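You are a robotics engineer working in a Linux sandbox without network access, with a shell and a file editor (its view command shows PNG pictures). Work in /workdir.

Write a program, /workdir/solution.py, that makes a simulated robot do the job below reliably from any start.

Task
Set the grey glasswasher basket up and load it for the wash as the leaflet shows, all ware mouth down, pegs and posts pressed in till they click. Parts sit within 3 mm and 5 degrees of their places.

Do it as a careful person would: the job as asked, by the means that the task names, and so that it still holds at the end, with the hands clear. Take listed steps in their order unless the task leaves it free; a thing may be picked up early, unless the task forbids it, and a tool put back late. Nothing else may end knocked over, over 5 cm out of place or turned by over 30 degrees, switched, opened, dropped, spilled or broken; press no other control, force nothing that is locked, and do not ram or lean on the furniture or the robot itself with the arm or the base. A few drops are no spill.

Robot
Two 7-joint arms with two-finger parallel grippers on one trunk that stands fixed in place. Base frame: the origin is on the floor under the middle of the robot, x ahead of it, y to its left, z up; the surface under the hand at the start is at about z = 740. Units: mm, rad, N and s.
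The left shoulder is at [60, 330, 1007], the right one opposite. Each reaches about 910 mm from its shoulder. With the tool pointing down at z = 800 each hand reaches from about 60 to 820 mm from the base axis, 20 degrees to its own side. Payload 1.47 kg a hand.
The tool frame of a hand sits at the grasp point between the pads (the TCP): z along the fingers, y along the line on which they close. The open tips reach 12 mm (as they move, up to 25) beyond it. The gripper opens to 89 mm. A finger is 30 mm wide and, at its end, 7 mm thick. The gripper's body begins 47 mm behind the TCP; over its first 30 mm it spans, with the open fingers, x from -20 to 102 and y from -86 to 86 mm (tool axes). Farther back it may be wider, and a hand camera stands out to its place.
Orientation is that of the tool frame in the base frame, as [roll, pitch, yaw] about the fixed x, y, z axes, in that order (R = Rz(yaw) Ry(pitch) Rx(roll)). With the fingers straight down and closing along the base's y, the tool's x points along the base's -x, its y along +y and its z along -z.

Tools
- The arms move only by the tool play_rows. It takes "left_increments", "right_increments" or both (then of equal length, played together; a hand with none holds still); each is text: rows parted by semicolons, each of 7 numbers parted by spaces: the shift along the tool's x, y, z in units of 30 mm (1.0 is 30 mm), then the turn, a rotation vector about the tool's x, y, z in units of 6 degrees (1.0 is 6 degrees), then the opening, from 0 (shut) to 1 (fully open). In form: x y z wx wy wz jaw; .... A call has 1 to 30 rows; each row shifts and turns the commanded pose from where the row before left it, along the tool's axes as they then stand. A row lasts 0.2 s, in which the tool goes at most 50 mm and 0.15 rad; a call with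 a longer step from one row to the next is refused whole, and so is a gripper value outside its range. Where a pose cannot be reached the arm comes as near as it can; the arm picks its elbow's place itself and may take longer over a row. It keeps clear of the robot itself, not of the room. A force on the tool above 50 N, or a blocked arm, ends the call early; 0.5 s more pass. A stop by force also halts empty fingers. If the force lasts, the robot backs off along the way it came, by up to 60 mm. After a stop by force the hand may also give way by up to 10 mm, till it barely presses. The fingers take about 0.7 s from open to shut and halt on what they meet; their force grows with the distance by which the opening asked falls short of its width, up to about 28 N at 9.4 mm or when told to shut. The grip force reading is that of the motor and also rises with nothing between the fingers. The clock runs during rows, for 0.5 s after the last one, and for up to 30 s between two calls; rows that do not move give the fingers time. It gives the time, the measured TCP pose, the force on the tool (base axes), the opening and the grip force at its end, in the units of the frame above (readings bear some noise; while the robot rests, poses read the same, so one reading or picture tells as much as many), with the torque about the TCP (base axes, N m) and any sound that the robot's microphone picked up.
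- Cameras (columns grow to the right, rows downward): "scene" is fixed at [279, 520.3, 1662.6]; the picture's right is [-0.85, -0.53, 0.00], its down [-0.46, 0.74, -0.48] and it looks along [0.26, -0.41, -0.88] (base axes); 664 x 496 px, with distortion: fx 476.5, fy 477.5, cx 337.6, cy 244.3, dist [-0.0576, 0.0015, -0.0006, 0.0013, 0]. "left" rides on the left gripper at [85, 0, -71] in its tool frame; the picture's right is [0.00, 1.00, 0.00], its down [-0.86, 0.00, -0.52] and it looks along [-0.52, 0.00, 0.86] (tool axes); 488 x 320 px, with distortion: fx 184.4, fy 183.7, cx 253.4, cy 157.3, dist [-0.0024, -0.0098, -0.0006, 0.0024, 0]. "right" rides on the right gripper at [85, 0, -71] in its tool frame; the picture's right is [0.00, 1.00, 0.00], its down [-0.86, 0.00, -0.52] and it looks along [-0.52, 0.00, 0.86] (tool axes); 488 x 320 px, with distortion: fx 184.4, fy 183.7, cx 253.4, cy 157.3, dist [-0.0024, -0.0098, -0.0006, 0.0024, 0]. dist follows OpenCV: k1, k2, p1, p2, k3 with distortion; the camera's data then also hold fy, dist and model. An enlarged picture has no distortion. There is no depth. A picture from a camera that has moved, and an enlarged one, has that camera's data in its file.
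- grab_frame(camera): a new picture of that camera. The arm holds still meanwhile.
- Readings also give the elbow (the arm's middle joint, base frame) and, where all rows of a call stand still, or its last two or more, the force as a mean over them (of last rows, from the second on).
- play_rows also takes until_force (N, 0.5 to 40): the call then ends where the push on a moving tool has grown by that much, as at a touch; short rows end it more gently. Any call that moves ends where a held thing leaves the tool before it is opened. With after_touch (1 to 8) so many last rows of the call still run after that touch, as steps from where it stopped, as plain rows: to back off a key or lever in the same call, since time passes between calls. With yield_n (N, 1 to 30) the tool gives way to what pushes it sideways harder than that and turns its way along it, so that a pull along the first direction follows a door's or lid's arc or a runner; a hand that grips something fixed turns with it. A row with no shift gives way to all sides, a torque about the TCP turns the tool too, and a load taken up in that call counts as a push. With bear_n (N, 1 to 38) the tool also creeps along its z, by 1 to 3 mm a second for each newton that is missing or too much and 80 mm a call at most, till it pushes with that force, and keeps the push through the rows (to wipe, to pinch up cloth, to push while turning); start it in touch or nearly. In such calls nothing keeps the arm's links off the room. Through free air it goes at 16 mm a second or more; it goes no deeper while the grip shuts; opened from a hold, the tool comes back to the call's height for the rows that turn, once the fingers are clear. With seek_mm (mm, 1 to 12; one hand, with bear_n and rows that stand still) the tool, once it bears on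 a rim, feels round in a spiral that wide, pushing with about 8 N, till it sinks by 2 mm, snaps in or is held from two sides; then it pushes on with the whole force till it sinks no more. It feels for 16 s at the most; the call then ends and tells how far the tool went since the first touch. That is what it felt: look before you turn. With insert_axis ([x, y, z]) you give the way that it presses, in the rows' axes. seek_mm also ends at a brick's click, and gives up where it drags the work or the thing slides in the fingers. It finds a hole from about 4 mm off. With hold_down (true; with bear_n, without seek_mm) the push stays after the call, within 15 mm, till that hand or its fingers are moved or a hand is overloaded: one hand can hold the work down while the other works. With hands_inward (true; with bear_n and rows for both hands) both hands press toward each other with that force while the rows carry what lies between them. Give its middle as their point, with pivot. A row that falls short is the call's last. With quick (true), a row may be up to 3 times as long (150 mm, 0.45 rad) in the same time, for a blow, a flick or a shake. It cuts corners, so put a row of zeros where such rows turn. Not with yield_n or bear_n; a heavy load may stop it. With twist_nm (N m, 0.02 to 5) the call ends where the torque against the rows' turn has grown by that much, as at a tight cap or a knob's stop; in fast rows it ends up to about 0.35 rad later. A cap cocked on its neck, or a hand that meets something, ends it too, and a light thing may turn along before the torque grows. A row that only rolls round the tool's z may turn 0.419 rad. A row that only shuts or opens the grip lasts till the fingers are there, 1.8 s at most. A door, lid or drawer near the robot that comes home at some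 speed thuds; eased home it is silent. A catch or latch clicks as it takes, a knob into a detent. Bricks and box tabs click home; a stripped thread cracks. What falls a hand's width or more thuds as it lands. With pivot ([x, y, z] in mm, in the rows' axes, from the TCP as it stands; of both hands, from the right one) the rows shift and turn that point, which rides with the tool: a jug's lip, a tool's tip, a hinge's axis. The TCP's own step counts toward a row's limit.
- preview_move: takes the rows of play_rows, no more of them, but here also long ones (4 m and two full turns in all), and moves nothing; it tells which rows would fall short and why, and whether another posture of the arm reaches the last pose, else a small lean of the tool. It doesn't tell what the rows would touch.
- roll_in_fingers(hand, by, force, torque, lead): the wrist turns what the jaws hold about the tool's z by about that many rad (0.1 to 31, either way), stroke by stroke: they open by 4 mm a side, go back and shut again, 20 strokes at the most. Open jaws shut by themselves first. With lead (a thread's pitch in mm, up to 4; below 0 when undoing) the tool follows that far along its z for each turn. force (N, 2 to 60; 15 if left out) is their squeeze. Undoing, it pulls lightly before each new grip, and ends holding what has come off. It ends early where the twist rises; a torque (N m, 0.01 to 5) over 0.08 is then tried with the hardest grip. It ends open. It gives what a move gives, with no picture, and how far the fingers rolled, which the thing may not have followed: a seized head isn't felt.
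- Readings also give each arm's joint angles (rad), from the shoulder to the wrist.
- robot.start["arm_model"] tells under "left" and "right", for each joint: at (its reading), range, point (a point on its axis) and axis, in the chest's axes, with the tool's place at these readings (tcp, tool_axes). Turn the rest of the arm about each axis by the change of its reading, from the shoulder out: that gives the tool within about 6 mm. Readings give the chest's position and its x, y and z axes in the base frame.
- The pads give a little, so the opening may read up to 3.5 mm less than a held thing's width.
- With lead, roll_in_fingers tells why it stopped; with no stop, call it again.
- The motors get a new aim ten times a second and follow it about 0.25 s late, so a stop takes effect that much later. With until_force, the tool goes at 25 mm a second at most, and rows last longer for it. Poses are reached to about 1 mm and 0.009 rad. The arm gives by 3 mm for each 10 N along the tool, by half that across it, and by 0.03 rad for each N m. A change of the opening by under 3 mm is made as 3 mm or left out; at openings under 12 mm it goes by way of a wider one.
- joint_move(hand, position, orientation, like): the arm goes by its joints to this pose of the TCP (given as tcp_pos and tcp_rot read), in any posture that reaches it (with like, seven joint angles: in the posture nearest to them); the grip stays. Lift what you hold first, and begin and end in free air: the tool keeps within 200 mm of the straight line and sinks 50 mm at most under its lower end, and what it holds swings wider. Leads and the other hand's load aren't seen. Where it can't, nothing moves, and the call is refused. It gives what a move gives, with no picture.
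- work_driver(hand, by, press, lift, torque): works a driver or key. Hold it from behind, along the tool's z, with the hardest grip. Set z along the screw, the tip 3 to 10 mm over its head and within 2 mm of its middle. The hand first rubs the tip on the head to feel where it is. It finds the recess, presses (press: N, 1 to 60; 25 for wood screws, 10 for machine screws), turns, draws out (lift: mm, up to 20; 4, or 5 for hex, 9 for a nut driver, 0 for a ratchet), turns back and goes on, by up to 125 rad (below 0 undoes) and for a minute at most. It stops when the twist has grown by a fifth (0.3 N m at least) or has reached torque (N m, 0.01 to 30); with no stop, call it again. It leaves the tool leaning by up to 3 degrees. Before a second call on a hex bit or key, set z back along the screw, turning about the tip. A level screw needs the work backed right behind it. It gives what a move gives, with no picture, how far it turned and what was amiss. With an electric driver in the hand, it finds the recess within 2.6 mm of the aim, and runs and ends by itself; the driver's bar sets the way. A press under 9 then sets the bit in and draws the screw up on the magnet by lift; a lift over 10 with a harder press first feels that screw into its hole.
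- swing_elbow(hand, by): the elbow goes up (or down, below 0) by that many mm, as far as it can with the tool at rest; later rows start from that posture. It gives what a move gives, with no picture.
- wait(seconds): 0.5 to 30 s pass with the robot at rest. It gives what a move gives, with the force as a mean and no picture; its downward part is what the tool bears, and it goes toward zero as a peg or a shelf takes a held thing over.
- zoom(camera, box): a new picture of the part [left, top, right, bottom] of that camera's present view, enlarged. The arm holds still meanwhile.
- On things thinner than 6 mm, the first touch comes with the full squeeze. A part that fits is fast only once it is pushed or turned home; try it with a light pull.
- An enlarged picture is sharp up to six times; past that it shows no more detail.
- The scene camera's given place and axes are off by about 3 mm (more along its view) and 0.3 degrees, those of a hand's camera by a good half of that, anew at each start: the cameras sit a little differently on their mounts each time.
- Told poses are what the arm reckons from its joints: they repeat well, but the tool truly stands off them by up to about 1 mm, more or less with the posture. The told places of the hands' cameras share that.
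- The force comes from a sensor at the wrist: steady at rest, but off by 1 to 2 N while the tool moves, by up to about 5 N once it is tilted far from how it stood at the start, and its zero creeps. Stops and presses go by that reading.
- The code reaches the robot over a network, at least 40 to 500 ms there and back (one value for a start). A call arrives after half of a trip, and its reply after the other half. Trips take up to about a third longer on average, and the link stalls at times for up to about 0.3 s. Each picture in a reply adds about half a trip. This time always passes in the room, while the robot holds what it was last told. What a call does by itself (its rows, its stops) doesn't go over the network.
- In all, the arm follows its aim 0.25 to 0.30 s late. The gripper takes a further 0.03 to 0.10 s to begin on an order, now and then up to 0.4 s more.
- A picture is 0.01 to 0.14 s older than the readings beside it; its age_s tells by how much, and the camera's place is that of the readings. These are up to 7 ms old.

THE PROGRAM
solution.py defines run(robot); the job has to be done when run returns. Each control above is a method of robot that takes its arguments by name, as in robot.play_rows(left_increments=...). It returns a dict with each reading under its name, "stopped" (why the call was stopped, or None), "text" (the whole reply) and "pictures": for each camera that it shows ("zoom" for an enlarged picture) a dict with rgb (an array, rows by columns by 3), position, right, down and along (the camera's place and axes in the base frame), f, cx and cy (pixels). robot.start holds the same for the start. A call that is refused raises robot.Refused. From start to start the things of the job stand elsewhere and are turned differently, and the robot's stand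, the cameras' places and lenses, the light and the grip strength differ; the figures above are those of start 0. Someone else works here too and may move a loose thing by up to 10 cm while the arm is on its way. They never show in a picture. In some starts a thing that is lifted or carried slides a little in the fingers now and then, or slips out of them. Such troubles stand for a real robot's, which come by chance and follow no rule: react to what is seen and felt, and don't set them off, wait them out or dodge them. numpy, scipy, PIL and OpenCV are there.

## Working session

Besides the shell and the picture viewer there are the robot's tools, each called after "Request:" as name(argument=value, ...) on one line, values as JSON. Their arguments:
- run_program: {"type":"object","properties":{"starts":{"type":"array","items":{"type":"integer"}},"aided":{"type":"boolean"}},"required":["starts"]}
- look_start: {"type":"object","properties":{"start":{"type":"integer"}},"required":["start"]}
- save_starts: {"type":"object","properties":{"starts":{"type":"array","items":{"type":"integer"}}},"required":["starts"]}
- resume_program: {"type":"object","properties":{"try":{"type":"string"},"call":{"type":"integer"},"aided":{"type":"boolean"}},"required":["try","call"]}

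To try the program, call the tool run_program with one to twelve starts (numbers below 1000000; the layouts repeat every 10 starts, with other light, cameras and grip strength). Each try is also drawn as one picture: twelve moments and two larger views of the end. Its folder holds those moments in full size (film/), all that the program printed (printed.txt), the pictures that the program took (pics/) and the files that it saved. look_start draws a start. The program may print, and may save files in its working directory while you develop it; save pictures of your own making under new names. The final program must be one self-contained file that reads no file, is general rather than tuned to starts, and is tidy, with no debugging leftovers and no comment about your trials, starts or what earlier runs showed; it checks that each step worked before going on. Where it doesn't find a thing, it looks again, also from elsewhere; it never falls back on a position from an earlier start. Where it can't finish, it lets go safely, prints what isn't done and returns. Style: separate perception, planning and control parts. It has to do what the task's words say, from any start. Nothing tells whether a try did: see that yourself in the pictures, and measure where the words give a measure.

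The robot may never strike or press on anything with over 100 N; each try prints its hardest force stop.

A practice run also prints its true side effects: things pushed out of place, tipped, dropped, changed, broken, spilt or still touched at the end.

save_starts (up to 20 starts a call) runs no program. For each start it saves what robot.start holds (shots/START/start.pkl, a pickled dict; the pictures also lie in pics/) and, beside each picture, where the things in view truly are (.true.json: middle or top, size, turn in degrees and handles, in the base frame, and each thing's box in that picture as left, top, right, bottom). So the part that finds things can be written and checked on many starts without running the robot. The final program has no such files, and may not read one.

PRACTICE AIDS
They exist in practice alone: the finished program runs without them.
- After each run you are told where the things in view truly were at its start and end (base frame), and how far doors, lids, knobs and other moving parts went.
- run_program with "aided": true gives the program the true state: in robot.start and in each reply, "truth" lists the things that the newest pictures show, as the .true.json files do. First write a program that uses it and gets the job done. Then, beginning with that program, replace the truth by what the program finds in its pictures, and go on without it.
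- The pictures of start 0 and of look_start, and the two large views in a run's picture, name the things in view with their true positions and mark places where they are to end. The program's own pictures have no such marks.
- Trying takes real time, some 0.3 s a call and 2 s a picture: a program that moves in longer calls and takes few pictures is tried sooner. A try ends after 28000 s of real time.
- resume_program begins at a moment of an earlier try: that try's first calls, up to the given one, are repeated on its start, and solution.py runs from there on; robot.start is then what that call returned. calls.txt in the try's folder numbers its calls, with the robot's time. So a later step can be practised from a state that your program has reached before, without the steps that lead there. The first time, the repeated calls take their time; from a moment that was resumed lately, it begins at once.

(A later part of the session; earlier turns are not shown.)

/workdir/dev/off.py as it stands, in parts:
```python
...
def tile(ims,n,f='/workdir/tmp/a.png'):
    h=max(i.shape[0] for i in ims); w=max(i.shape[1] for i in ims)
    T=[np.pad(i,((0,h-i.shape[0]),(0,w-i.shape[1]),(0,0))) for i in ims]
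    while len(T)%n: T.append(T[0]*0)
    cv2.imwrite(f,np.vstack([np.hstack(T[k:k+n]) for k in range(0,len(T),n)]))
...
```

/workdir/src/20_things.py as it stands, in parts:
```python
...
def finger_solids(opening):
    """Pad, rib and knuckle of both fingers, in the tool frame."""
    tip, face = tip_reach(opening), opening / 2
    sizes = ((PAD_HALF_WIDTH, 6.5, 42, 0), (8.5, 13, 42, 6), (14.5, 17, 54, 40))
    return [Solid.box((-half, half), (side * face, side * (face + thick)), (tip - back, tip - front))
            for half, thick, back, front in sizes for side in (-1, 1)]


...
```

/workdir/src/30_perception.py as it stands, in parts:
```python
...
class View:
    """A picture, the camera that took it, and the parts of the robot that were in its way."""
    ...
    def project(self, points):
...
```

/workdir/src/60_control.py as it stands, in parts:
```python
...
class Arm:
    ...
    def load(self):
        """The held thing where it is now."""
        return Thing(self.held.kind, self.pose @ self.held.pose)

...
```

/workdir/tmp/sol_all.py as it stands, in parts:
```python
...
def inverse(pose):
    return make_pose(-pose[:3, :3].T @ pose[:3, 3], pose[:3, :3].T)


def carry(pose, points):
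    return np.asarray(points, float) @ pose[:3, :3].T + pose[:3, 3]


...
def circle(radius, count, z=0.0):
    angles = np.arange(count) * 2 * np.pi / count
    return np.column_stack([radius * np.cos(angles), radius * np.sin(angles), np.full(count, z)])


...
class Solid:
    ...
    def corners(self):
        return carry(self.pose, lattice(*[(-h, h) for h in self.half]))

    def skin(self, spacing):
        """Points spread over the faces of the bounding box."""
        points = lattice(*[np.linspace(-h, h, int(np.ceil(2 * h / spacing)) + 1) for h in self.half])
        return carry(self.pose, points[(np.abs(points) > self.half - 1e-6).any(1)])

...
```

```bash
cd /workdir && cat src/30_perception.py
```

```text
# =============================================================================
# Perception
# =============================================================================

HUES = {"red": (357, 13), "orange": (24, 13), "yellow": (45, 11), "green": (135, 45), "blue": (222, 25)}


def white_balance(pictures):
    """Channel gains that make the mostly grey room grey."""
    pixels = np.vstack([picture["rgb"][::3, ::3].reshape(-1, 3) for picture in pictures]).astype(float)
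    pixels = pixels[(pixels.min(1) > 35) & (pixels.max(1) < 225)]
    if not len(pixels):
        return np.ones(3)
    return 1 / np.median(pixels / pixels.mean(1, keepdims=True), axis=0)


class View:
    """A picture, the camera that took it, and the parts of the robot that were in its way."""

    def __init__(self, picture, gains=np.ones(3), mount_error=np.zeros(3), blockers=()):
        self.rgb = (picture["rgb"] * gains).astype(np.float32)
        self.axes = unit([picture[key] for key in ("right", "down", "along")])
        self.eye = np.asarray(picture["position"], float) + mount_error @ self.axes
        self.focal = np.array([picture["f"], picture.get("fy", picture["f"])])
        self.centre = np.array([picture["cx"], picture["cy"]])
        self.lens = picture.get("dist")
        self.size = np.array(self.rgb.shape[1::-1])
        self.blockers = list(blockers)
        self._images = {}

    def depth(self, points):
        return (points - self.eye) @ self.axes[2]

    def pixel_size(self, points):
        """Millimetres to a pixel at these points."""
        return np.maximum(self.depth(points), 1.0) / self.focal[0]

    def project(self, points):
        local = (points - self.eye) @ self.axes.T
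        flat = np.clip(local[..., :2] / np.maximum(local[..., 2:], 1.0), -2, 2)
        if self.lens is not None:
            k1, k2, p1, p2, k3 = self.lens
            x, y = flat[..., 0], flat[..., 1]
            r2 = np.minimum(x * x + y * y, 3.0)
            gain = 1 + r2 * (k1 + r2 * (k2 + r2 * k3))
            flat = np.stack([x * gain + 2 * p1 * x * y + p2 * (r2 + 2 * x * x),
                             y * gain + p1 * (r2 + 2 * y * y) + 2 * p2 * x * y], -1)
        return flat * self.focal + self.centre

    def sees(self, points, blockers=(), margin=0.0):
        """Which points lie in the picture and are not hidden by the robot or the given solids."""
        pixels = self.project(points)
        seen = (self.depth(points) > 20) & ((pixels > 2) & (pixels < self.size - 3)).all(-1)
        for solid in self.blockers + list(blockers):
            seen &= ~solid.hides(self.eye, points, margin)
        return seen

    @staticmethod
    def sample(image, pixels):
        return ndimage.map_coordinates(image, [pixels[..., 1], pixels[..., 0]], order=1, mode="nearest")

    def _cached(self, key, make):
        if key not in self._images:
            self._images[key] = make()
        return self._images[key]

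    @cached_property
    def smooth(self):
        return cv2.GaussianBlur(self.rgb, (0, 0), 0.8)

    @cached_property
    def light(self):
        return np.log(self.smooth.mean(2) + 12)

    def likeness(self, colour):
        """An image that is high on things of this colour."""
        def make():
            if colour in ("light", "dark"):
                return self.light if colour == "light" else -self.light
            hue = cv2.cvtColor(self.smooth, cv2.COLOR_RGB2HSV)[..., 0]
            middle, width = HUES[colour]
            off = np.abs((hue - middle + 180) % 360 - 180) / width
            return self.saturation * np.clip((1.25 - off) * 2, 0, 1)
        return self._cached(("likeness", colour), make)

    @cached_property
    def saturation(self):
        top = self.smooth.max(2)
        return (top - self.smooth.min(2)) / (top + 10)

    def mask(self, colour, pixel_size):
        """The pixels of this colour; dark means darker than what lies round a post."""
        def make():
            if colour != "dark":
                return self.likeness(colour) > 0.3
            span = int(np.clip(50 / pixel_size, 5, 400)) | 1
            grey = np.minimum(self.light, np.percentile(self.light, 70))
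            around = cv2.morphologyEx(grey, cv2.MORPH_CLOSE, np.ones((span, span), np.uint8))
            return (around - self.light > 0.3) & (self.saturation < 0.45)
        return self._cached(("mask", colour), make)

    def inset(self, colour, points):
        """How many millimetres inside the coloured area each point appears; negative outside."""
        sizes = self.pixel_size(points)

        def make():
            mask = self.mask(colour, float(np.median(sizes))).astype(np.uint8)
            mask = cv2.morphologyEx(mask, cv2.MORPH_CLOSE, np.ones((3, 3), np.uint8))
            return (cv2.distanceTransform(mask, cv2.DIST_L2, 5) - cv2.distanceTransform(1 - mask, cv2.DIST_L2, 5)
                    - (mask - np.float32(0.5)))
        return self.sample(self._cached(("inset", colour), make), self.project(points)) * sizes

    def from_above(self, image, xs, ys, z):
        """The image laid flat on a level plane, and where the plane is in sight."""
        points = lattice(xs, ys, [z]).reshape(len(xs), len(ys), 3)
        return self.sample(image, self.project(points)), self.sees(points)


# --- Fitting a shape to the edges in pictures --------------------------------

def outline(view, thing):
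    """Points on the thing's visible edges, with their outward normals in the picture."""
    if thing.kind.marks is not None:
        points = carry(thing.pose, thing.kind.marks[0])
        outward = thing.kind.marks[1] @ thing.pose[:3, :3].T
        pixels = view.project(points)
        along = view.project(points + 0.1 * np.cross(thing.axis, outward)) - pixels
        normals = unit(along[:, ::-1] * (1, -1))
        return points, normals * np.sign(((view.project(points + 0.1 * outward) - pixels) * normals).sum(1))[:, None]
    hulls = []
    for piece in thing.kind.pieces:
        corners = carry(thing.pose, piece)
        pixels = view.project(corners)
        order = cv2.convexHull(pixels.astype(np.float32), returnPoints=False)[:, 0]
        hulls.append((corners[order], pixels[order]))
    all_points, all_normals = [], []
    for corners, pixels in hulls:
        ways = np.roll(corners, -1, 0) - corners
        sides = np.roll(pixels, -1, 0) - pixels
        lengths = np.linalg.norm(sides, axis=1) * view.pixel_size(corners)
        spacing = np.clip(lengths.sum() / 150, 1.0, 2.0)
        ends = np.cumsum(lengths)
        places = np.arange(spacing / 2, ends[-1], spacing)
        side = np.searchsorted(ends, places)
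        points = corners[side] + ways[side] * (1 - (ends[side] - places) / lengths[side])[:, None]
        normals = unit(sides[side, ::-1] * (1, -1))
        normals *= np.sign(((pixels[side] - pixels.mean(0)) * normals).sum(1))[:, None]
        probes = view.project(points) + normals * (0.7 / view.pixel_size(points))[:, None]
        keep = np.ones(len(points), bool)
        for _, other in hulls:
            if other is not pixels:
                keep &= ~inside_hull(other, probes)
        all_points.append(points[keep])
        all_normals.append(normals[keep])
    return np.vstack(all_points), np.vstack(all_normals)


def inside_hull(hull, pixels):
    sides = np.roll(hull, -1, 0) - hull
    ways = pixels[:, None] - hull
    turns = sides[:, 0] * ways[..., 1] - sides[:, 1] * ways[..., 0]
    return (turns >= 0).all(1) | (turns <= 0).all(1)


def find_edges(view, thing, reach, blockers):
    """Look across the outline for the true edges.

    Returns the outline points in sight, their normals, how far outside of each
    the edge lies (mm), and how clear it is (0 to 1).
    """
    points, normals = outline(view, thing)
    seen = view.sees(points, blockers, 0.3)
    points, normals = points[seen], normals[seen]
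    if not len(points):
        return points, normals, np.zeros(0), np.zeros(0)
    sizes = view.pixel_size(points)
    span = max(reach / np.median(sizes), 2.0)
    stride = max(0.5, span / 24)
    lag = max(1, round(1.0 / stride))
    steps = np.arange(-np.ceil(span / stride) - lag, np.ceil(span / stride) + lag + 1) * stride
    pixels = view.project(points)[:, None] + normals[:, None] * steps[:, None]

    def drop(image):
        profile = view.sample(image, pixels)
        return profile[:, :-2 * lag] - profile[:, 2 * lag:]

    colour = thing.kind.colour
    slope = drop(view.likeness(colour))
    if colour in HUES:
        slope = slope + 0.4 * np.abs(drop(view.light)) * (slope > 0.01)
    else:
        slope = np.maximum(slope, -0.4 * slope)
    steps = steps[lag:-lag]
    best = (slope * (1 - 0.4 * (steps / steps[-1]) ** 2)).argmax(1)
    peak = slope[np.arange(len(best)), best]
    weights = np.maximum(slope - 0.6 * peak[:, None], 0) * (np.abs(steps - steps[best, None]) <= max(1.6, stride))
    offsets = (weights * steps).sum(1) / np.maximum(weights.sum(1), 1e-9) * sizes
    clear = np.clip((peak - 0.02) / 0.06, 0, 1) * (best > 0) * (best < len(steps) - 1)
    return points, normals, offsets, clear


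LOOSE = (20, 20, 20, 0.5, 0.5, 0.5)
LEVEL = (20, 20, 20, 1e-4, 1e-4, 0.5)
RESTING = (20, 20, 0.1, 1e-4, 1e-4, 0.5)


def fit(thing, views, freedom=LOOSE, frame=np.eye(3), reaches=(4, 3, 2, 1.2, 0.8), blockers=()):
    """Move a thing till its outline lies on the edges in all views.

    `freedom` tells how far it may be off in shift and turn along the axes of
    `frame`. The score of the result is the share of its outline found.
    """
    pivot, pose = thing.middle, thing.pose
    stiffness, gone = np.diag(1 / np.square(freedom)), np.zeros(6)
    for reach in reaches:
        rows, targets, weights, scales = [], [], [], []
        for view in views:
            points, normals, offsets, clear = find_edges(view, Thing(thing.kind, pose), reach, blockers)
            if not len(points):
                continue
            pixels, sizes = view.project(points), view.pixel_size(points)
            slopes = np.column_stack([((view.project(points + 0.1 * axis) - pixels) * normals).sum(1)
                                      for axis in np.eye(3)]) * (10 * sizes[:, None])
            rows.append(np.hstack([slopes @ frame, np.cross(points - pivot, slopes) @ frame]))
            targets.append(offsets)
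            weights.append(clear * min(1.0, 120 / len(points)) / (0.6 + 4 * sizes ** 2))
            scales.append(np.maximum(reach / 3, 0.7 * sizes))
        if not rows:
            return Thing(thing.kind, pose, 0.0)
        rows, targets, weights, scales = map(np.concatenate, (rows, targets, weights, scales))
        step = np.zeros(6)
        for widen in (3, 1.5, 1, 1):
            robust = weights / (1 + ((rows @ step - targets) / (widen * scales)) ** 2) ** 2
            step = np.linalg.solve(rows.T * robust @ rows + stiffness, rows.T * robust @ targets - stiffness @ gone)
        spin = turn(frame @ step[3:])
        pose = make_pose(pivot + frame @ step[:3] + spin @ (pose[:3, 3] - pivot), spin @ pose[:3, :3])
        pivot, gone = pivot + frame @ step[:3], gone + step
    result = Thing(thing.kind, pose)
    result.score = support(result, views, blockers)
    return result


def support(thing, views, blockers=()):
    """The share of the outline in sight that has a clear edge close by."""
    found, total = 0.0, 0
    for view in views:
        points, _, offsets, clear = find_edges(view, thing, 2.5, blockers)
        found += (clear * (np.abs(offsets) < 0.8 + 0.6 * view.pixel_size(points))).sum()
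        total += len(points)
    return found / max(total, 25)


# --- Finding things without a guess ------------------------------------------

def match_marks(kind, views, xs, ys, heights, yaws, step=2.0):
    """Search level planes for the light rims of the basket or the holder."""
    points, outward = kind.marks
    half = int(np.abs(points[:, :2]).max() * 1.5 / step) + 2
    xs, ys = (np.arange(low - half * step, high + half * step, step) for low, high in (xs, ys))
    best = (-np.inf, None)
    for z in heights:
        total, count = np.zeros((len(xs), len(ys)), np.float32), 1e-3
        for view in views:
            flat, seen = view.from_above(view.light, xs, ys, z + points[:, 2].max())
            ridges = cv2.morphologyEx(flat, cv2.MORPH_TOPHAT, np.ones((5, 5), np.uint8))
            total, count = total + np.minimum(ridges, 0.4) * seen, count + seen
        ridges = (total / count).astype(np.float32)
        for yaw in yaws:
            template = np.zeros((2 * half + 1, 2 * half + 1), np.float32)
            for inset, weight in ((2.3, 1), (-2.5, -1)):
                cells = np.rint((points - inset * outward) @ turn(Z * yaw).T / step).astype(int) + half
                np.add.at(template, (cells[:, 0], cells[:, 1]), weight / len(points))
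            response = cv2.matchTemplate(ridges, template, cv2.TM_CCORR)
            i, j = np.unravel_index(response.argmax(), response.shape)
            if response[i, j] > best[0]:
                best = (response[i, j], make_pose((xs[i + half], ys[j + half], z), turn(Z * yaw)))
    return Thing(kind, best[1])


def find_dividers(kind, views, xs, ys, top):
    """Dividers that stand with their upper edge at the given height, best first."""
    xs, ys = np.arange(*xs, 1.5), np.arange(*ys, 1.5)
    votes = np.ones((len(xs), len(ys)))
    counts = np.zeros_like(votes)
    for view in views:
        flat, seen = view.from_above(view.likeness(kind.colour), xs, ys, top - 1)
        votes = np.where(seen, np.minimum(votes, flat), votes)
        counts += seen
    mask = cv2.dilate(((votes > 0.2) & (counts > 0)).astype(np.uint8), np.ones((5, 5), np.uint8))
    labels, count = ndimage.label(mask)
    length = 2 * kind.solids[0].half[0]
    found = []
    for label in range(1, count + 1):
        cells = np.argwhere(labels == label)
        points = np.column_stack([xs[cells[:, 0]], ys[cells[:, 1]]])
        middle, size, angle = cv2.minAreaRect(points.astype(np.float32))
        if not (0.7 * length < max(size) < 1.3 * length and min(size) < 45):
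            continue
        axes = turn(Z * (angle + (90 if size[1] > size[0] else 0)) * DEG)
        guesses = [Thing(kind, make_pose(np.array([*middle, top]) + axes[:, 1] * aside, axes))
                   for aside in np.arange(-min(size) / 2, min(size) / 2 + 1, 4)]
        found.append(max((fit(guess, views, (20, 20, 1, 0.01, 0.005, 0.5), axes, (6, 4, 2, 1.2))
                          for guess in guesses), key=lambda thing: thing.score))
    return sorted((thing for thing in found if thing.score > 0.45), key=lambda thing: -thing.score)


def spine(kind):
    """Heights and radii of a row of balls that fill a round thing."""
    length, stem_radius = kind.stem or (0, 0)
    heights = np.linspace(0, kind.height, 9)[1:-1]
    radii = np.minimum(kind.radius_at(heights), np.minimum(heights, kind.height - heights))
    if length:
        heights = np.r_[-length * 0.8, -length * 0.45, heights]
        radii = np.r_[length * 0.2, stem_radius, radii]
    return heights, radii


def spread_directions(tilts, spacing):
    """Unit vectors at the given angles from the vertical."""
    return np.vstack([circle(np.sin(tilt), max(1, int(2 * np.pi * np.sin(tilt) / spacing)), np.cos(tilt))
                      for tilt in np.multiply(tilts, DEG)])


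LYING_OR_STANDING = spread_directions([0, 70, 90, 110, 180], 10 * DEG)
ANY_DIRECTION = spread_directions(range(0, 181, 15), 15 * DEG)


def misfit(kind, views, points, radii, blockers=()):
    """How far balls at these points stick out of the kind's colour, and how many views see them."""
    total, count = np.zeros(points.shape[:-1]), np.zeros(points.shape[:-1])
    for view in views:
        seen = view.sees(points, blockers)
        out = np.clip(radii - view.inset(kind.colour, points), 0, 1.2 * kind.radius) / kind.radius
        total, count = total + seen * out ** 2, count + seen
    return np.where(count > 0, total / np.maximum(count, 1), 0.15), count


def coloured_share(thing, views, blockers=()):
    """How much of the thing's length shows its colour."""
    heights, _ = spine(thing.kind)
    points = thing.pose[:3, 3] + heights[:, None] * thing.axis
    inside = np.concatenate([(view.inset(thing.kind.colour, points) > 0)[view.sees(points, blockers)]
                             for view in views])
    return inside.mean() if len(inside) else 0.0


def find_round(kind, views, xs, ys, heights, directions, freedom=LOOSE, limit=6, blockers=()):
    """Pegs, posts or ware whose middles lie in the given ranges, best first."""
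    step = kind.radius / 4
    xs, ys = np.arange(*xs, step), np.arange(*ys, step)
    seeds = lattice(xs, ys, heights)
    along, radii = spine(kind)
    ball = radii.max()
    cost, count = misfit(kind, views, seeds, ball)
    keep = (cost < 0.16) & (count >= 1)
    seeds, cost, count = seeds[keep], cost[keep], count[keep]
    widths = np.array([np.where(view.sees(seeds), view.inset(kind.colour, seeds), np.inf) for view in views])
    keep = widths.min(0) < 2.2 * kind.radius
    seeds = seeds[keep][np.argsort((cost + 0.04 / count)[keep])]
    slides = np.arange(ball, kind.height - ball + 1, kind.radius / 3)
    found = []
    for _ in range(3 * limit):
        if not len(seeds) or len(found) >= limit:
            break
        nearby = seeds[np.linalg.norm(seeds[:, :2] - seeds[0, :2], axis=1) < 1.5 * step][:5]
        origins = (nearby[:, None, None] - slides[:, None, None] * directions).reshape(-1, 3)
        axes = np.tile(directions, (len(nearby) * len(slides), 1))
        balls = origins[:, None] + along[:, None] * axes[:, None]
        costs = misfit(kind, views, balls, radii, blockers)[0].mean(1)
        costs += 0.2 * np.maximum(min(heights) - ball - 3 - (balls[..., 2] - radii).min(1), 0) / kind.radius
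        trials = []
        while len(trials) < 3 and costs.min() < 0.15:
            k = costs.argmin()
            guess = Thing(kind, make_pose(origins[k], axes_along(axes[k])))
            trials.append(fit(guess, views, freedom, reaches=np.array([4, 3, 2, 1.2, 0.8]) * (kind.radius / 10) ** 0.6,
                              blockers=blockers))
            trials[-1].score *= coloured_share(trials[-1], views, blockers)
            costs[(axes @ axes[k] > 0.85) & (np.linalg.norm(origins - origins[k], axis=1) < kind.radius)] = np.inf
        best = max(trials, key=lambda thing: thing.score, default=None)
        spent = np.linalg.norm(seeds[:, :2] - seeds[0, :2], axis=1) < 0.8 * kind.radius
        if best is not None and best.score > 0.4:
            spent |= clearance(seeds, best.solids) < 0.3 * kind.radius
            found.append(best)
        seeds = seeds[~spent]
    return without_overlaps(found)


def without_overlaps(things):
    """The best-scoring things that do not stand in each other."""
    kept = []
    for thing in sorted(things, key=lambda thing: -thing.score):
        core = thing.pose[:3, 3] + spine(thing.kind)[0][:, None] * thing.axis
        if all(clearance(core, other.solids).min() > 0.3 * thing.kind.radius for other in kept):
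            kept.append(thing)
    return kept
```

```bash
cd /workdir && cat src/40_kinematics.py src/60_control.py dev/e5.py dev/off.py
```

```text
# =============================================================================
# Planning: what the arms reach
# =============================================================================

class Chain:
    """The joints of one arm, from the model that the robot tells at the start."""

    WRIST_BACK = 247.0     # from the TCP back to the level of the sixth joint
    WRIST_ASIDE = 76.0     # from the tool's axis to the sixth joint
    LONGEST = 628.0        # from the shoulder to the sixth joint, a little short of stretched

    def __init__(self, start, side):
        model = start["arm_model"][side]
        chest = make_pose(start["chest position"], np.transpose(start["chest axes"]))
        self.zero = np.array(model["at"])
        self.low, self.high = np.transpose(model["range"])
        self.points = carry(chest, model["point"])
        self.axes = unit(np.array(model["axis"]) @ chest[:3, :3].T)
        self.tool = chest @ make_pose(model["tcp"], Rotation.from_matrix(np.transpose(model["tool_axes"])).as_matrix())
        self.shoulder = self.points[0]
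        self.base_sense = np.sign(self.axes[0, 2])

    def forward(self, joints):
        """The tool's pose and the Jacobian, whose shifts count in units of 300 mm."""
        pose, points, axes = np.eye(4), [], []
        for point, axis, angle in zip(self.points, self.axes, joints - self.zero):
            points.append(carry(pose, point))
            axes.append(pose[:3, :3] @ axis)
            spin = turn(axis * angle)
            pose = pose @ make_pose(point - spin @ point, spin)
        pose = pose @ self.tool
        return pose, np.vstack([np.cross(axes, pose[:3, 3] - points).T / 300, np.transpose(axes)])

    def approach(self, joints, goal, rounds, level_elbow=False):
        """Joint angles nearer to the goal, with no regard to the last joint's range."""
        for _ in range(rounds):
            pose, jacobian = self.forward(joints)
            error = np.r_[(goal[:3, 3] - pose[:3, 3]) / 300, rotvec_of(goal[:3, :3] @ pose[:3, :3].T)]
            if level_elbow:
                jacobian, error = np.vstack([jacobian, np.eye(7)[2]]), np.r_[error, -joints[2]]
            if np.abs(error).max() < 5e-4:
                return joints, True
            step = jacobian.T @ np.linalg.solve(jacobian @ jacobian.T + 2e-4 * np.eye(len(error)), error)
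            joints = joints + step * min(1, 0.5 / np.abs(step).max())
            joints[:6] = np.clip(joints[:6], self.low[:6] + 0.03, self.high[:6] - 0.03)
        return joints, False

    def posture(self, goal):
        """Elbow-up joint angles for a tool pose, or None if it is out of easy reach."""
        if self.slack(goal) < 0:
            return None
        wrist = goal[:3, 3] - self.WRIST_BACK * goal[:3, 2] - self.shoulder
        joints = np.array([self.base_sense * np.arctan2(wrist[1], wrist[0]), 0.3, 0, 1.6, 0, 1.2, 0])
        start = self.forward(joints)[0]
        for pose in blend(start, goal, 0.5, 300):
            joints, _ = self.approach(joints, pose, 2, True)
        joints, reached = self.approach(joints, goal, 15, True)
        joints[6] = (joints[6] + np.pi) % (2 * np.pi) - np.pi
        easy = abs(joints[6]) < self.high[6] - 0.35 and joints[5] > 0.2 and joints[3] < 2.65 and abs(joints[4]) < 2.2
        return joints if reached and easy else None

    def slack(self, tools):
        """Roughly by how much the arm could still stretch at these tool poses."""
        along = tools[..., :3, 2]
        way = self.shoulder - (tools[..., :3, 3] - self.WRIST_BACK * along)
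        across = way - along * (way * along).sum(-1, keepdims=True)
        return self.LONGEST - np.linalg.norm(way - self.WRIST_ASIDE * unit(across), axis=-1)

    def winding(self, joints, start, goal):
        """The extra roll (none or a full turn) that keeps the last joint in range on the way."""
        for pose in blend(start, goal, 0.3, 100):
            joints, _ = self.approach(joints, pose, 3)
        pose, jacobian = self.forward(joints)
        return -2 * np.pi * np.round(joints[6] / (2 * np.pi)) * np.sign(jacobian[3:, 6] @ pose[:3, 2])


def swing_and_roll(start, goal):
    """Split the turn between two poses into a swing of the tool's z and a roll about it."""
    swing = unit(np.cross(start[:3, 2], goal[:3, 2])) * angle_between(start[:3, 2], goal[:3, 2])
    rest = (turn(swing) @ start[:3, :3]).T @ goal[:3, :3]
    return swing, np.arctan2(rest[1, 0], rest[0, 0])


def blend(start, goal, angle_step, step, extra_roll=0.0, eased=False):
    """Poses from the start (left out) to the goal, no farther apart than the steps."""
    swing, roll = swing_and_roll(start, goal)
    roll += extra_roll
    way = goal[:3, 3] - start[:3, 3]
    length = max(np.linalg.norm(way) / step, np.hypot(np.linalg.norm(swing), roll) / angle_step, 1e-3)
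    strides = np.ones(int(np.ceil(length)))
    if eased and length > 1:
        strides = np.r_[0.35, 0.7, np.ones(int(np.ceil(max(length - 2.1, 0)))), 0.7, 0.35]
    return [make_pose(start[:3, 3] + share * way, turn(share * swing) @ start[:3, :3] @ turn(share * roll * Z))
            for share in np.cumsum(strides) / strides.sum()]


# =============================================================================
# Control
# =============================================================================

class Trouble(Exception):
    """A step did not work out; the job looks again and retries."""


class Arm:
    """One arm with its gripper and camera."""

    def __init__(self, rig, side):
        self.rig, self.side = rig, side
        self.chain = Chain(rig.robot.start, side)
        self.aim = self.pose            # the commanded pose, which rows add to
        self.jaw = FULL_OPENING         # the commanded opening
        self.held = None                # what it holds, posed in the tool frame
        self.gains = white_balance([rig.robot.start["pictures"][side]])
        self.mount_error = np.zeros(3)

    def reading(self, name):
        return np.array(self.rig.readings[f"{self.side}_{name}"], float)

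    @property
    def pose(self):
        return make_pose(self.reading("tcp_pos"), Rotation.from_euler("xyz", self.reading("tcp_rot")).as_matrix())

    @property
    def opening(self):
        return float(self.reading("gripper_width"))

    @property
    def load(self):
        """The held thing where it is now."""
        return Thing(self.held.kind, self.pose @ self.held.pose)

    @property
    def solids(self):
        return [solid.at(self.pose) for solid in finger_solids(self.opening) + body_solids(self.opening)]

    def play(self, poses, **options):
        """Run through the poses, one to a row; tells whether the way was gone to its end."""
        poses = list(poses)
        for first in range(0, len(poses), 30):
            rows = []
            for pose in poses[first:first + 30]:
                step = inverse(self.aim) @ pose
                numbers = [*step[:3, 3] / 30, *rotvec_of(step[:3, :3]) / (6 * DEG), self.jaw / FULL_OPENING]
                rows.append(" ".join(f"{number:.5f}" for number in numbers))
                self.aim = pose
            reply = self.rig.call("play_rows", **{f"{self.side}_increments": ";".join(rows)}, **options)
            if reply["stopped"]:
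                self.aim = self.pose
                return False
        return True

    def move(self, goal, step=30.0, angle_step=0.12, extra_roll=0.0, **options):
        """Go straight to a pose in free air; tells whether the tool got there."""
        finished = self.play(blend(self.aim, goal, angle_step, step, extra_roll, eased=True), **options)
        distance, angle = pose_gap(self.pose, goal)
        if distance > 1.3 or angle > 0.015:
            self.aim = self.pose
        return finished and distance < 6 and angle < 0.05

    def settle(self, goal):
        """Go to a pose, and take up what the arm stops short by."""
        if not self.move(goal, 12.0, 0.06):
            raise Trouble(f"the {self.side} hand did not get into place")
        for _ in range(2):
            pose = self.pose
            distance, angle = pose_gap(pose, goal)
            if distance < 0.7 and angle < 0.006:
                return
            self.play([make_pose(self.aim[:3, 3] + 0.7 * (goal - pose)[:3, 3],
                                 turn(0.7 * rotvec_of(goal[:3, :3] @ pose[:3, :3].T)) @ self.aim[:3, :3])])

    def feel(self, goal, force, step=1.5):
        """Creep towards a pose; tells whether something stopped the tool."""
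        return not self.play(blend(self.aim, goal, 0.03, step), until_force=force)

    def set_jaw(self, opening):
        self.jaw = float(np.clip(opening, 0, FULL_OPENING))
        self.play([self.aim] * 2)

    def change_posture(self, goal):
        """Go by the joints to a pose in free air, into the elbow-up posture."""
        joints = self.chain.posture(goal)
        self.rig.call("joint_move", hand=self.side, position=goal[:3, 3].tolist(),
                      orientation=Rotation.from_matrix(goal[:3, :3]).as_euler("xyz").tolist(), like=joints.tolist())
        self.aim = self.pose

    def travel(self, goal, height, step=36.0):
        """Go to a pose by way of a TCP height at which the hand is clear of everything."""
        def lifted(pose):
            return shifted(pose, Z * max(0.0, height - pose[2, 3]))

        over = lifted(goal)
        way = [lifted(self.aim), over, goal]
        extra_roll = self.chain.winding(self.reading("joint angles"), way[0], over)
        poses, last = [], self.aim
        for pose in way:
            if pose is over or max(pose_gap(last, pose)) > 1e-6:
                poses += blend(last, pose, 0.14, step, extra_roll if pose is over else 0.0, eased=True)
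                last = pose
        self.play(poses)
        if not self.move(goal) if pose_gap(self.pose, goal)[0] > 1.3 else pose_gap(self.pose, goal)[1] > 0.05:
            raise Trouble(f"the {self.side} hand did not get there")

    def look(self, points=None, margin=10.0):
        """A view from the hand's camera: enlarged on the points, or else whole."""
        if points is None:
            picture = self.rig.call("grab_frame", camera=self.side)["pictures"][self.side]
        else:
            picture = self.rig.call("zoom", camera=self.side, box=self.frame_on(points, margin))["pictures"]["zoom"]
        blockers = [solid for arm in self.rig.arms for solid in arm.solids]
        blockers += [CAMERA_SOLID.at(arm.pose) for arm in self.rig.arms if arm is not self]
        return View(picture, self.gains, self.mount_error, blockers)

    def frame_on(self, points, margin):
        """The box in the hand camera's picture that holds the points."""
        picture = dict(self.rig.robot.start["pictures"][self.side])
        rest = make_pose(self.rig.robot.start[f"{self.side}_tcp_pos"],
                         Rotation.from_euler("xyz", self.rig.robot.start[f"{self.side}_tcp_rot"]).as_matrix())
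        view = View(picture, mount_error=self.mount_error)
        points = carry(rest @ inverse(self.pose), np.atleast_2d(points))
        pixels, pad = view.project(points), (margin / view.pixel_size(points))[:, None]
        low, high = np.clip((pixels - pad).min(0), 0, view.size), np.clip((pixels + pad).max(0), 0, view.size)
        size = view.size * np.clip(((high - low) / view.size).max(), 1 / 6, 0.98)
        corner = np.clip((low + high - size) / 2, 0, view.size - size)
        return [round(float(value), 1) for value in (*corner, *(corner + size))]


class Rig:
    """The robot: its two arms and its newest readings."""

    def __init__(self, robot):
        self.robot = robot
        self.readings = dict(robot.start)
        self.last_reply = robot.start
        self.left, self.right = Arm(self, "left"), Arm(self, "right")
        self.arms = (self.left, self.right)

    def call(self, control, **arguments):
        try:
            self.last_reply = getattr(self.robot, control)(**arguments)
        except self.robot.Refused as refusal:
            for arm in self.arms:
                arm.aim = arm.pose
            raise Trouble(f"{control} was refused: {refusal}") from refusal
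        self.readings.update(self.last_reply)
        return self.last_reply

    def other(self, arm):
        return self.right if arm is self.left else self.left


def run(robot):
    rig=Rig(robot); out={}
    for arm,s in ((rig.right,-1),(rig.left,1)):
        arm.change_posture(make_pose((400,s*430,1050),pointing_down(0,0.4)))
    for arm,s in ((rig.right,-1),(rig.left,1)):
        V=[]
        arm.travel(make_pose((450,50+s*60,1020),pointing_down(0,31*DEG)),1000)
        v=arm.look(); arm.gains=white_balance([rig.last_reply['pictures'][arm.side]])
        b=match_marks(BASKET,[v],(450,750),(-200,250),[790],np.arange(-4,5,2)*DEG); b=fit(b,[v],LEVEL)
        c=b.pose[:3,3]; az=np.arctan2(c[1]-s*330,c[0]-60)
        for yaw,tilt,d in ((0,31,300),(1.3,31,280),(-1.3,31,280),(0,60,250),(0.7,5,250),(-0.7,5,250),(2.2,5,250),(-2.2,5,250)):
            R=pointing_down(az+yaw,tilt*DEG); T=make_pose(c-R@(CAMERA_PLACE+d*unit([-0.42,0,0.9])),R)
            q=arm.chain.posture(T)
            if q is None: continue
            try: arm.travel(T,900)
            except Trouble as e: print(e, rig.last_reply['stopped'],q.round(2),arm.reading('joint angles')); continue
            arm.look(carry(b.pose,BASKET.marks[0]),5); V.append(('b',rig.last_reply['pictures']['zoom'],arm.pose,arm.opening))
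            if yaw in (0,0.7):
                tips=carry(arm.pose,lattice((-16,16),(-55,55),(-10,12)))
                arm.look(tips,4); V.append(('f',rig.last_reply['pictures']['zoom'],arm.pose,arm.opening))
        out[arm.side]=(b.pose,V)
        arm.travel(make_pose((400,s*430,1050),pointing_down(0,0.4)),1000)
        print(arm.side,len(V),arm.reading('joint angles'))
    import pickle; pickle.dump(out,open('cal.pkl','wb'))
import sys,glob,json,time,pickle
src=''.join(open(f).read() for f in sorted(glob.glob('/workdir/src/*.py')))
open('/workdir/tmp/sol_all.py','w').write(src)
sys.path.insert(0,'/workdir/tmp')
from sol_all import *
import sol_all
np.set_printoptions(precision=2,suppress=True,linewidth=160)
def loadpic(f):
    d=json.load(open(f[:-4]+'.json')); d={k:(np.array(v,float) if isinstance(v,list) else v) for k,v in d.items()}
    d['rgb']=cv2.imread(f)[:,:,::-1].copy(); return d
def toolpose(pic):
    r,d,a=[np.array(pic[k]) for k in('right','down','along')]
    R=np.column_stack([-0.855*d-0.518*a,r,-0.518*d+0.855*a])
    return make_pose(pic['position']-R@np.array([85.5,0,-71.7]),R)
def mkview(f,gains=np.ones(3),err=np.zeros(3),w=88.9):
    p=loadpic(f); T=toolpose(p)
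    return View(p,gains,err,[s.at(T) for s in finger_solids(w)+body_solids(w)])
def overlay(view,things,s=1,gamma=1.0):
    im=(255*(np.clip(view.rgb[:,:,::-1],0,255)/255)**gamma).astype(np.uint8); im=cv2.resize(im,None,fx=s,fy=s,interpolation=cv2.INTER_CUBIC)
    for t in things:
        P,_=outline(view,t); P=P[view.sees(P)]
        for u,v in view.project(P):
            x,y=int(round((u+.5)*s-.5)),int(round((v+.5)*s-.5)); im[y:y+1,x:x+1]=(255,0,255) if t.kind.colour in('green','light') else (0,255,0)
    return im
def tile(ims,n,f='/workdir/tmp/a.png'):
    h=max(i.shape[0] for i in ims); w=max(i.shape[1] for i in ims)
    T=[np.pad(i,((0,h-i.shape[0]),(0,w-i.shape[1]),(0,0))) for i in ims]
    while len(T)%n: T.append(T[0]*0)
    cv2.imwrite(f,np.vstack([np.hstack(T[k:k+n]) for k in range(0,len(T),n)]))
def desc(t): return '%s %s ax %s yaw %.1f s=%.2f'%(t.kind.name,t.pose[:3,3].round(1),t.axis.round(2),np.degrees(yaw_of(t.pose)),t.score)
```

```bash
cd /workdir && cat dev/fitdev.py tmp/g.py tmp/t1.py; ls runs runs/009_start10 runs/008_start4/pics | head -120
```

```text
import sys; sys.path.insert(0,'/workdir/dev')
from meas import *
from scipy.optimize import least_squares
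from scipy.spatial.transform import Rotation as Rot
from scipy.ndimage import map_coordinates, gaussian_filter
def withhe(d,he):
    A=np.array([d['right'],d['down'],d['along']]); e=dict(d)
    e['position']=d['position']+he[:3]@A
    B=Rot.from_rotvec(np.radians(he[3:6])).as_matrix().T@A
    e['right'],e['down'],e['along']=B; return e
def edges(F,uv,n,reach,sign):
    st=np.arange(-reach,reach+.01,0.25)
    p=uv[:,None]+n[:,None]*st[None,:,None]
    prof=map_coordinates(F,[p[...,1],p[...,0]],order=1,mode='nearest')
    g=prof[:,:-4]-prof[:,4:]
    g=np.abs(g) if sign==0 else g*sign
    k=g.argmax(1); s=g.max(1)
    w=np.clip(g-0.6*s[:,None],0,None)*(np.abs(np.arange(g.shape[1])[None]-k[:,None])<7)
    off=(w*st[2:-2]).sum(1)/np.maximum(w.sum(1),1e-9)
    ok=(uv[:,0]>3)&(uv[:,1]>3)&(uv[:,0]<F.shape[1]-4)&(uv[:,1]<F.shape[0]-4)&(k>0)&(k<g.shape[1]-1)
    return off,np.where(ok,s,0)
def ring(c,r,n=40,out=1):
    a=np.arange(n)*2*np.pi/n; d=np.c_[np.cos(a),np.sin(a),0*a]
    return np.array(c)+r*d,np.c_[-d[:,1],d[:,0],0*a],d*out
def seg(a,b,out,n=20):
    a=np.array(a,float);b=np.array(b,float);t=(np.arange(n)+.5)/n
    return a+t[:,None]*(b-a),np.tile((b-a)/np.linalg.norm(b-a),(n,1)),np.tile(np.array(out,float),(n,1))
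def cat(L): return [np.vstack(x) for x in zip(*L)]
def normals(d,P,T,O):
    uv=proj(d,P); t=proj(d,P+T*.1)-uv; o=proj(d,P+O*.1)-uv
    n=np.c_[t[:,1],-t[:,0]]; n/=np.linalg.norm(n,axis=1)[:,None]+1e-12
    return uv,n*np.sign((n*o).sum(1))[:,None]
def fit(model,x0,feats,reaches,prior=None,sign=0,minst=4,verbose=True):
    # model(x)-> list of (cam,P,T,O)
    x=np.array(x0,float)
    for reach in reaches:
        obs=[]
        for (d,P,T,O),F in zip(model(x),feats):
            uv,n=normals(d,P,T,O); dep=(P-d['position'])@d['along']; px=d['f']/np.median(dep)
            off,s=edges(F,uv,n,max(2,reach*px),sign); ok=(s>minst)&(dep>0)
            obs.append((ok,(uv+n*off[:,None])[ok],n[ok],px))
        def res(x):
            r=[((proj(m[0],m[1][ok])-t)*n).sum(1)/px for m,(ok,t,n,px) in zip(model(x),obs)]
            return np.concatenate(r+([prior(x)] if prior else []))
        s=least_squares(res,x,loss='cauchy',f_scale=max(.15,reach/5),max_nfev=15); x=s.x
        if verbose: print(reach,len(s.fun),np.median(np.abs(s.fun)).round(3))
    return x
def draw(d,P,col=(0,255,0),im=None,s=2):
    if im is None: im=cv2.resize(d['rgb'][:,:,::-1],None,fx=s,fy=s,interpolation=cv2.INTER_CUBIC)
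    for u,v in proj(d,P):
        if abs(u)<2000 and abs(v)<2000: cv2.circle(im,(int(round((u+.5)*s-.5)),int(round((v+.5)*s-.5))),1,col,-1)
    return im
import sys; sys.path.insert(0,'dev')
from fitdev import *
np.set_printoptions(precision=2,suppress=True,linewidth=150)
P='runs/008_start4/pics/%03d_zoom.png'
ns=[9,12,14,17,19,21,24,26,29,31,33,36,38,41,43,45]
D=[load(P%n) for n in ns]; F=[gaussian_filter(d['rgb'].mean(2),.7) for d in D]
names='x y z yaw hx hy wall cx cy R r px py pR pr'.split()
x0=[604.5,1.8,789.5,0,106,112,5,115,121,12,5.7,69,124,8,3.7]+[0]*6+[0]*(3*len(D))
def shape(x):
    hx,hy,w,cx,cy,R,r,px,py,pR,pr=x[4:15]; L=[]
    for a in(-1,1):
        for b in(-1,1): L+=[ring([a*cx,b*cy,0],R),ring([a*cx,b*cy,-2],r,out=-1)]
        L+=[seg([a*hx,-100,0],[a*hx,100,0],[-a,0,0],60),seg([a*(hx+w),-100,0],[a*(hx+w),100,0],[a,0,0],60)]
        L+=[seg([-95,a*hy,0],[95,a*hy,0],[0,-a,0],60),seg([-95,a*(hy+w),0],[95,a*(hy+w),0],[0,a,0],60)]
    for k in(-1,0,1): L+=[ring([k*px,py,0],pR),ring([k*px,py,-1.5],pr,out=-1)]
    return cat(L)
def model(x):
    Pn,T,O=shape(x); R=Rot.from_euler('z',x[3],degrees=True).as_matrix()
    out=[]
    for i,d in enumerate(D):
        e=withhe(d,x[15:21]); e['position']=e['position']+x[21+3*i:24+3*i]
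        out.append((e,Pn@R.T+x[:3],T@R.T,O@R.T))
    return out
x=fit(model,x0,F,[2.5,2,1.5,1,.7],prior=lambda x:np.r_[x[15:18]*.05,x[18:21]*.5,x[21:]*.3],sign=1)
print(dict(zip(names,x[:15].round(2).tolist()))); print(x[15:21]); print(x[21:].reshape(-1,3).T)
np.save('tmp/bx.npy',x)
M=model(x)
ims=[]
def o(i,org,U,V,ur,vr,s,g):
    return ortho(M[ns.index(i)][0],np.array(org)+x[:3],U,V,ur,vr,s,g)
a=stack([o(43,[x[4]-5,0,0],[0,-1,0],[0,0,-1],(20,52),(-6,50),8,5),o(38,[0,x[5]-5,0],[1,0,0],[0,0,-1],(-52,-20),(-6,50),8,5),o(21,[0,0,0],[0,-1,0],[-1,0,0],(-138,-100),(-130,-58),7,5),o(45,[-x[7],-x[8],0],[0,-1,0],[0,0,-1],(-20,20),(-12,60),7,5)])
cv2.imwrite('tmp/a.png',a)
import sys; sys.path.insert(0,'dev')
from off import *
for i in range(10):
    fr=sorted(glob.glob(f'runs/006_start{i}/pics/*_right.png'))[1:]; fl=sorted(glob.glob(f'runs/006_start{i}/pics/*_left.png'))[1:]
    gr=white_balance([loadpic(f) for f in fr]); gl=white_balance([loadpic(f) for f in fl])
    V=[mkview(f,gr) for f in fr]+[mkview(f,gl) for f in fl]
    t0=time.time()
    b=match_marks(BASKET,[V[1],V[5]],(450,750),(-200,250),np.arange(760,821,10),np.arange(-12,13,2)*DEG)
    b=fit(b,V,LEVEL,reaches=(5,4,3,2,1.5))
    print(i,gr,gl,desc(b),round(time.time()-t0,1))
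    for k in (LONG_DIVIDER,CROSS_DIVIDER):
        print('   ',[ (t.pose[:3,3].round(0).tolist(),round(np.degrees(yaw_of(t.pose))%180,1),round(t.score,2)) for t in find_dividers(k,V[:4],(450,850),(-550,0),b.pose[2,3]+4)],round(time.time()-t0,1))
runs:
002_start0
003_start4
004_start4
005_start0
006_start0
006_start1
006_start2
006_start3
006_start4
006_start5
006_start6
006_start7
006_start8
006_start9
007_start8
008_start4
009_start10
009_start11
009_start12
009_start15
009_start16
009_start17
009_start18
009_start19
009_start20
009_start21
009_start22
009_start25

runs/008_start4/pics:
000_left.json
000_left.png
000_right.json
000_right.png
000_scene.json
000_scene.png
005_zoom.json
005_zoom.png
006_zoom.json
006_zoom.png
007_zoom.json
007_zoom.png
009_zoom.json
009_zoom.png
012_zoom.json
012_zoom.png
014_zoom.json
014_zoom.png
017_zoom.json
017_zoom.png
019_zoom.json
019_zoom.png
021_zoom.json
021_zoom.png
024_zoom.json
024_zoom.png
026_zoom.json
026_zoom.png
029_zoom.json
029_zoom.png
031_zoom.json
031_zoom.png
033_zoom.json
033_zoom.png
036_zoom.json
036_zoom.png
038_zoom.json
038_zoom.png
041_zoom.json
041_zoom.png
043_zoom.json
043_zoom.png
045_zoom.json
045_zoom.png
048_zoom.json
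048_zoom.png
050_zoom.json
050_zoom.png
053_zoom.json
053_zoom.png
055_zoom.json
055_zoom.png
058_zoom.json
058_zoom.png
060_zoom.json
060_zoom.png
063_zoom.json
063_zoom.png
065_zoom.json
065_zoom.png
068_zoom.json
068_zoom.png
070_zoom.json
070_zoom.png
072_zoom.json
072_zoom.png
075_zoom.json
075_zoom.png
077_zoom.json
077_zoom.png
079_zoom.json
079_zoom.png
082_zoom.json
082_zoom.png
084_zoom.json
084_zoom.png
087_zoom.json
087_zoom.png
090_zoom.json
090_zoom.png
093_zoom.json
093_zoom.png
095_zoom.json
095_zoom.png
097_zoom.json
097_zoom.png
100_zoom.json
100_zoom.png
102_zoom.json
```

View /workdir/start0/pics/000_scene.png

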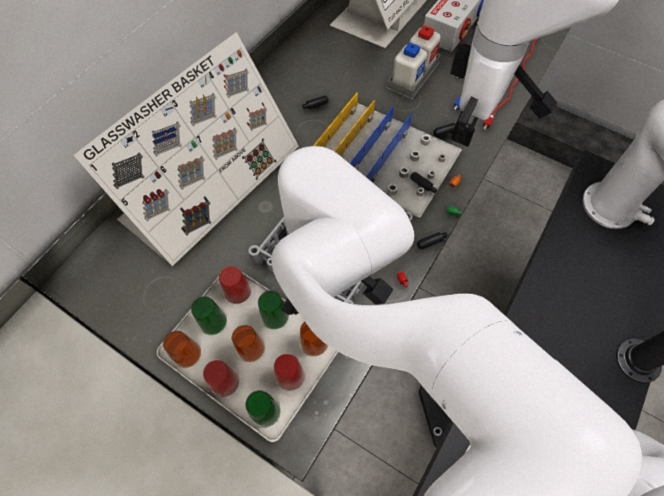

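```bash
cd /workdir && cat > tmp/c1.py <<'E'
import sys; sys.path.insert(0,'dev')
from off import *
ims=[]
for n in (10,15):
    d=pickle.load(open(f'runs/009_start{n}/cal.pkl','rb'))
    for side in ('right',):
        b,V=d[side]
        print(n,side,[v[0] for v in V])
        for k,p,T,w in V:
            if k=='f':
                v=View(p); im=p['rgb'][:,:,::-1].copy()
                im=(255*(im/255.)**0.6).astype(np.uint8)
                for s in finger_solids(w)[:4]:
                    for u,vv in v.project(carry(T,s.skin(3))): 
                        pass
                    for u,vv in v.project(carry(T,s.corners())): cv2.circle(im,(int(u),int(vv)),1,(0,255,0),-1)
                ims.append(im); print(p['f'],p['rgb'].shape,w, carry(inverse(T),p['position']))
tile(ims,2)
E
python tmp/c1.py
```

```text
10 right ['b', 'f', 'b', 'b', 'b', 'f', 'b', 'b', 'b']
363.6 (321, 488, 3) 88.8 [ 85.02  -0.92 -71.88]
363.6 (321, 488, 3) 88.8 [ 85.08   0.6  -71.01]
15 right ['b', 'f']
363.8 (321, 488, 3) 88.9 [ 85.64  -0.91 -71.78]
```

View /workdir/tmp/a.png

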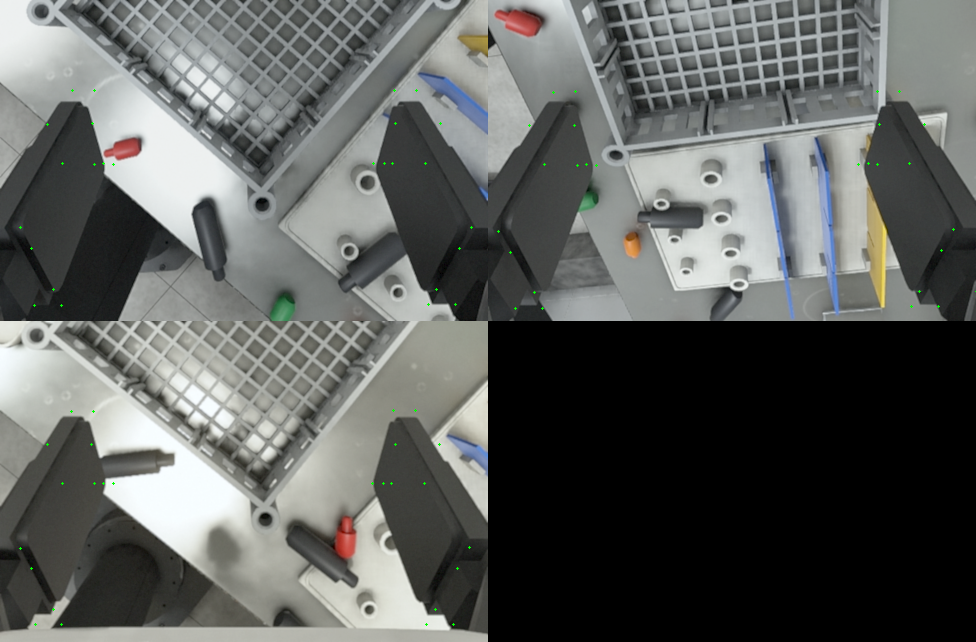

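```bash
cd /workdir && cat > tmp/c2.py <<'E'
import sys; sys.path.insert(0,'dev')
from off import *
for n in (10,11):
    d=pickle.load(open(f'runs/009_start{n}/cal.pkl','rb'))
    for side in ('right','left'):
        b,V=d[side]
        for k,p,T,w in V:
            print(n,side,k, carry(inverse(T),p['position']), (T[:3,:3].T@p['right']).round(4)*1000, p.get('age_s'))
print(p.keys())
E
python tmp/c2.py; head -30 runs/009_start10/calls.txt | cut -c1-200; cat runs/009_start10/pics/$(ls runs/009_start10/pics | grep zoom.json | head -1)
```

```text
10 right b [ 85.09  -0.71 -71.84] [  -0.5 1000.    -0.6] 0.023
10 right f [ 85.02  -0.92 -71.88] [  -0.7 1000.1   -0.3] 0.053
10 right b [ 85.26  -0.9  -72.2 ] [   0.5 1000.    -1.5] 0.032
10 right b [ 85.42  -1.07 -72.19] [  -1.9 1000.     1. ] 0.029
10 right b [ 85.1    0.2  -71.81] [  -1.2 1000.    -3.1] 0.028
10 right f [ 85.08   0.6  -71.01] [  -2.3 1000.    -1.9] 0.034
10 right b [ 85.56  -1.18 -71.97] [   0.5 1000.    -0.6] 0.033
10 right b [ 85.36  -0.64 -71.94] [  -0.9 1000.    -0.5] 0.03
10 right b [ 85.38  -0.8  -72.13] [  -0.7 1000.     1.5] 0.04
10 left b [ 85.5    0.5  -71.35] [   0.6 1000.     2.4] 0.047
10 left f [ 85.48   0.54 -71.48] [   1.1 1000.     2.8] 0.04
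10 left b [ 85.61  -0.14 -70.82] [  0.7 999.9  -1. ] 0.049
10 left b [ 85.84   0.12 -70.98] [   0.4 1000.     1. ] 0.033
10 left b [ 85.81   0.53 -71.25] [  -1.  1000.    -0.3] 0.041
10 left f [ 85.81   0.53 -71.25] [  -1.5 1000.    -0.4] 0.048
10 left b [ 86.07   0.05 -71.11] [   1.3 1000.     1.5] 0.047
10 left b [ 85.97   0.14 -71.1 ] [   0.7 1000.    -0.7] 0.037
10 left b [ 85.83  -0.17 -72.05] [   0.5 1000.     0.9] 0.027
11 right b [ 85.7   -0.49 -72.16] [  -1. 1000.    1.] 0.027
11 right f [ 85.7   -0.49 -72.16] [  -1. 1000.    1.] 0.047
11 right b [ 85.54  -1.06 -71.6 ] [  -1.3 1000.     1.2] 0.039
11 right b [ 85.81  -0.81 -72.07] [  -0.2 1000.    -1.3] 0.043
11 right b [ 85.64  -0.5  -71.67] [  -0.3 1000.     2. ] 0.048
11 right f [ 85.44  -0.44 -71.59] [  -1. 1000.    2.] 0.035
11 right b [ 85.13  -0.81 -71.8 ] [   0.3 1000.    -0.5] 0.03
11 right b [ 85.2   -1.02 -72.01] [  -1.2 1000.     0.5] 0.031
11 right b [ 85.56  -0.87 -71.98] [  -0.2 1000.    -1.8] 0.043
11 left b [ 85.56   0.32 -71.5 ] [   0.2 1000.    -0.5] 0.046
11 left f [ 85.46   0.24 -71.44] [  0.5 999.9  -0.6] 0.033
11 left b [ 85.7   -0.02 -71.66] [  -1.7 1000.     1. ] 0.038
11 left b [ 85.73   0.46 -71.19] [  -0.5 1000.     0.6] 0.032
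11 left b [ 85.62   0.19 -71.31] [ -0.4 999.9  -0.6] 0.047
11 left f [ 85.62   0.19 -71.31] [ -0.3 999.9  -0.7] 0.033
11 left b [ 85.93   0.48 -71.4 ] [   0.2 1000.    -0.1] 0.052
11 left b [ 85.68   0.14 -71.33] [ -1.3 999.9   0.5] 0.046
11 left b [ 85.62   0.29 -71.49] [  -0.2 1000.    -1.1] 0.025
dict_keys(['position', 'right', 'down', 'along', 'f', 'cx', 'cy', 'age_s', 'rgb'])
1 3.2 s joint_move
2 6.7 s joint_move
3 10.2 s play_rows
4 10.3 s grab_frame
5 13.1 s play_rows
6 13.2 s zoom
7 13.3 s zoom
8 16.4 s play_rows
9 17.3 s play_rows
10 17.4 s zoom
11 22.5 s play_rows
12 22.6 s zoom
13 26.7 s play_rows
14 26.8 s zoom
15 26.9 s zoom
16 30.0 s play_rows
17 30.1 s zoom
18 35.4 s play_rows
19 35.5 s zoom
20 42.2 s play_rows
21 43.7 s play_rows
22 43.8 s zoom
23 49.1 s play_rows
24 50.0 s play_rows
25 52.8 s play_rows
26 53.7 s play_rows
27 53.8 s grab_frame
28 55.9 s play_rows
29 56.0 s zoom
30 56.2 s zoom
{"position": [531.6, 84.2, 1090.9], "right": [0.6605, -0.7508, 0.0016], "down": [-0.7508, -0.6605, 0.0002], "along": [0.001, -0.0013, -1.0], "f": 257.2, "cx": 244.1, "cy": 189.6, "age_s": 0.023}
```

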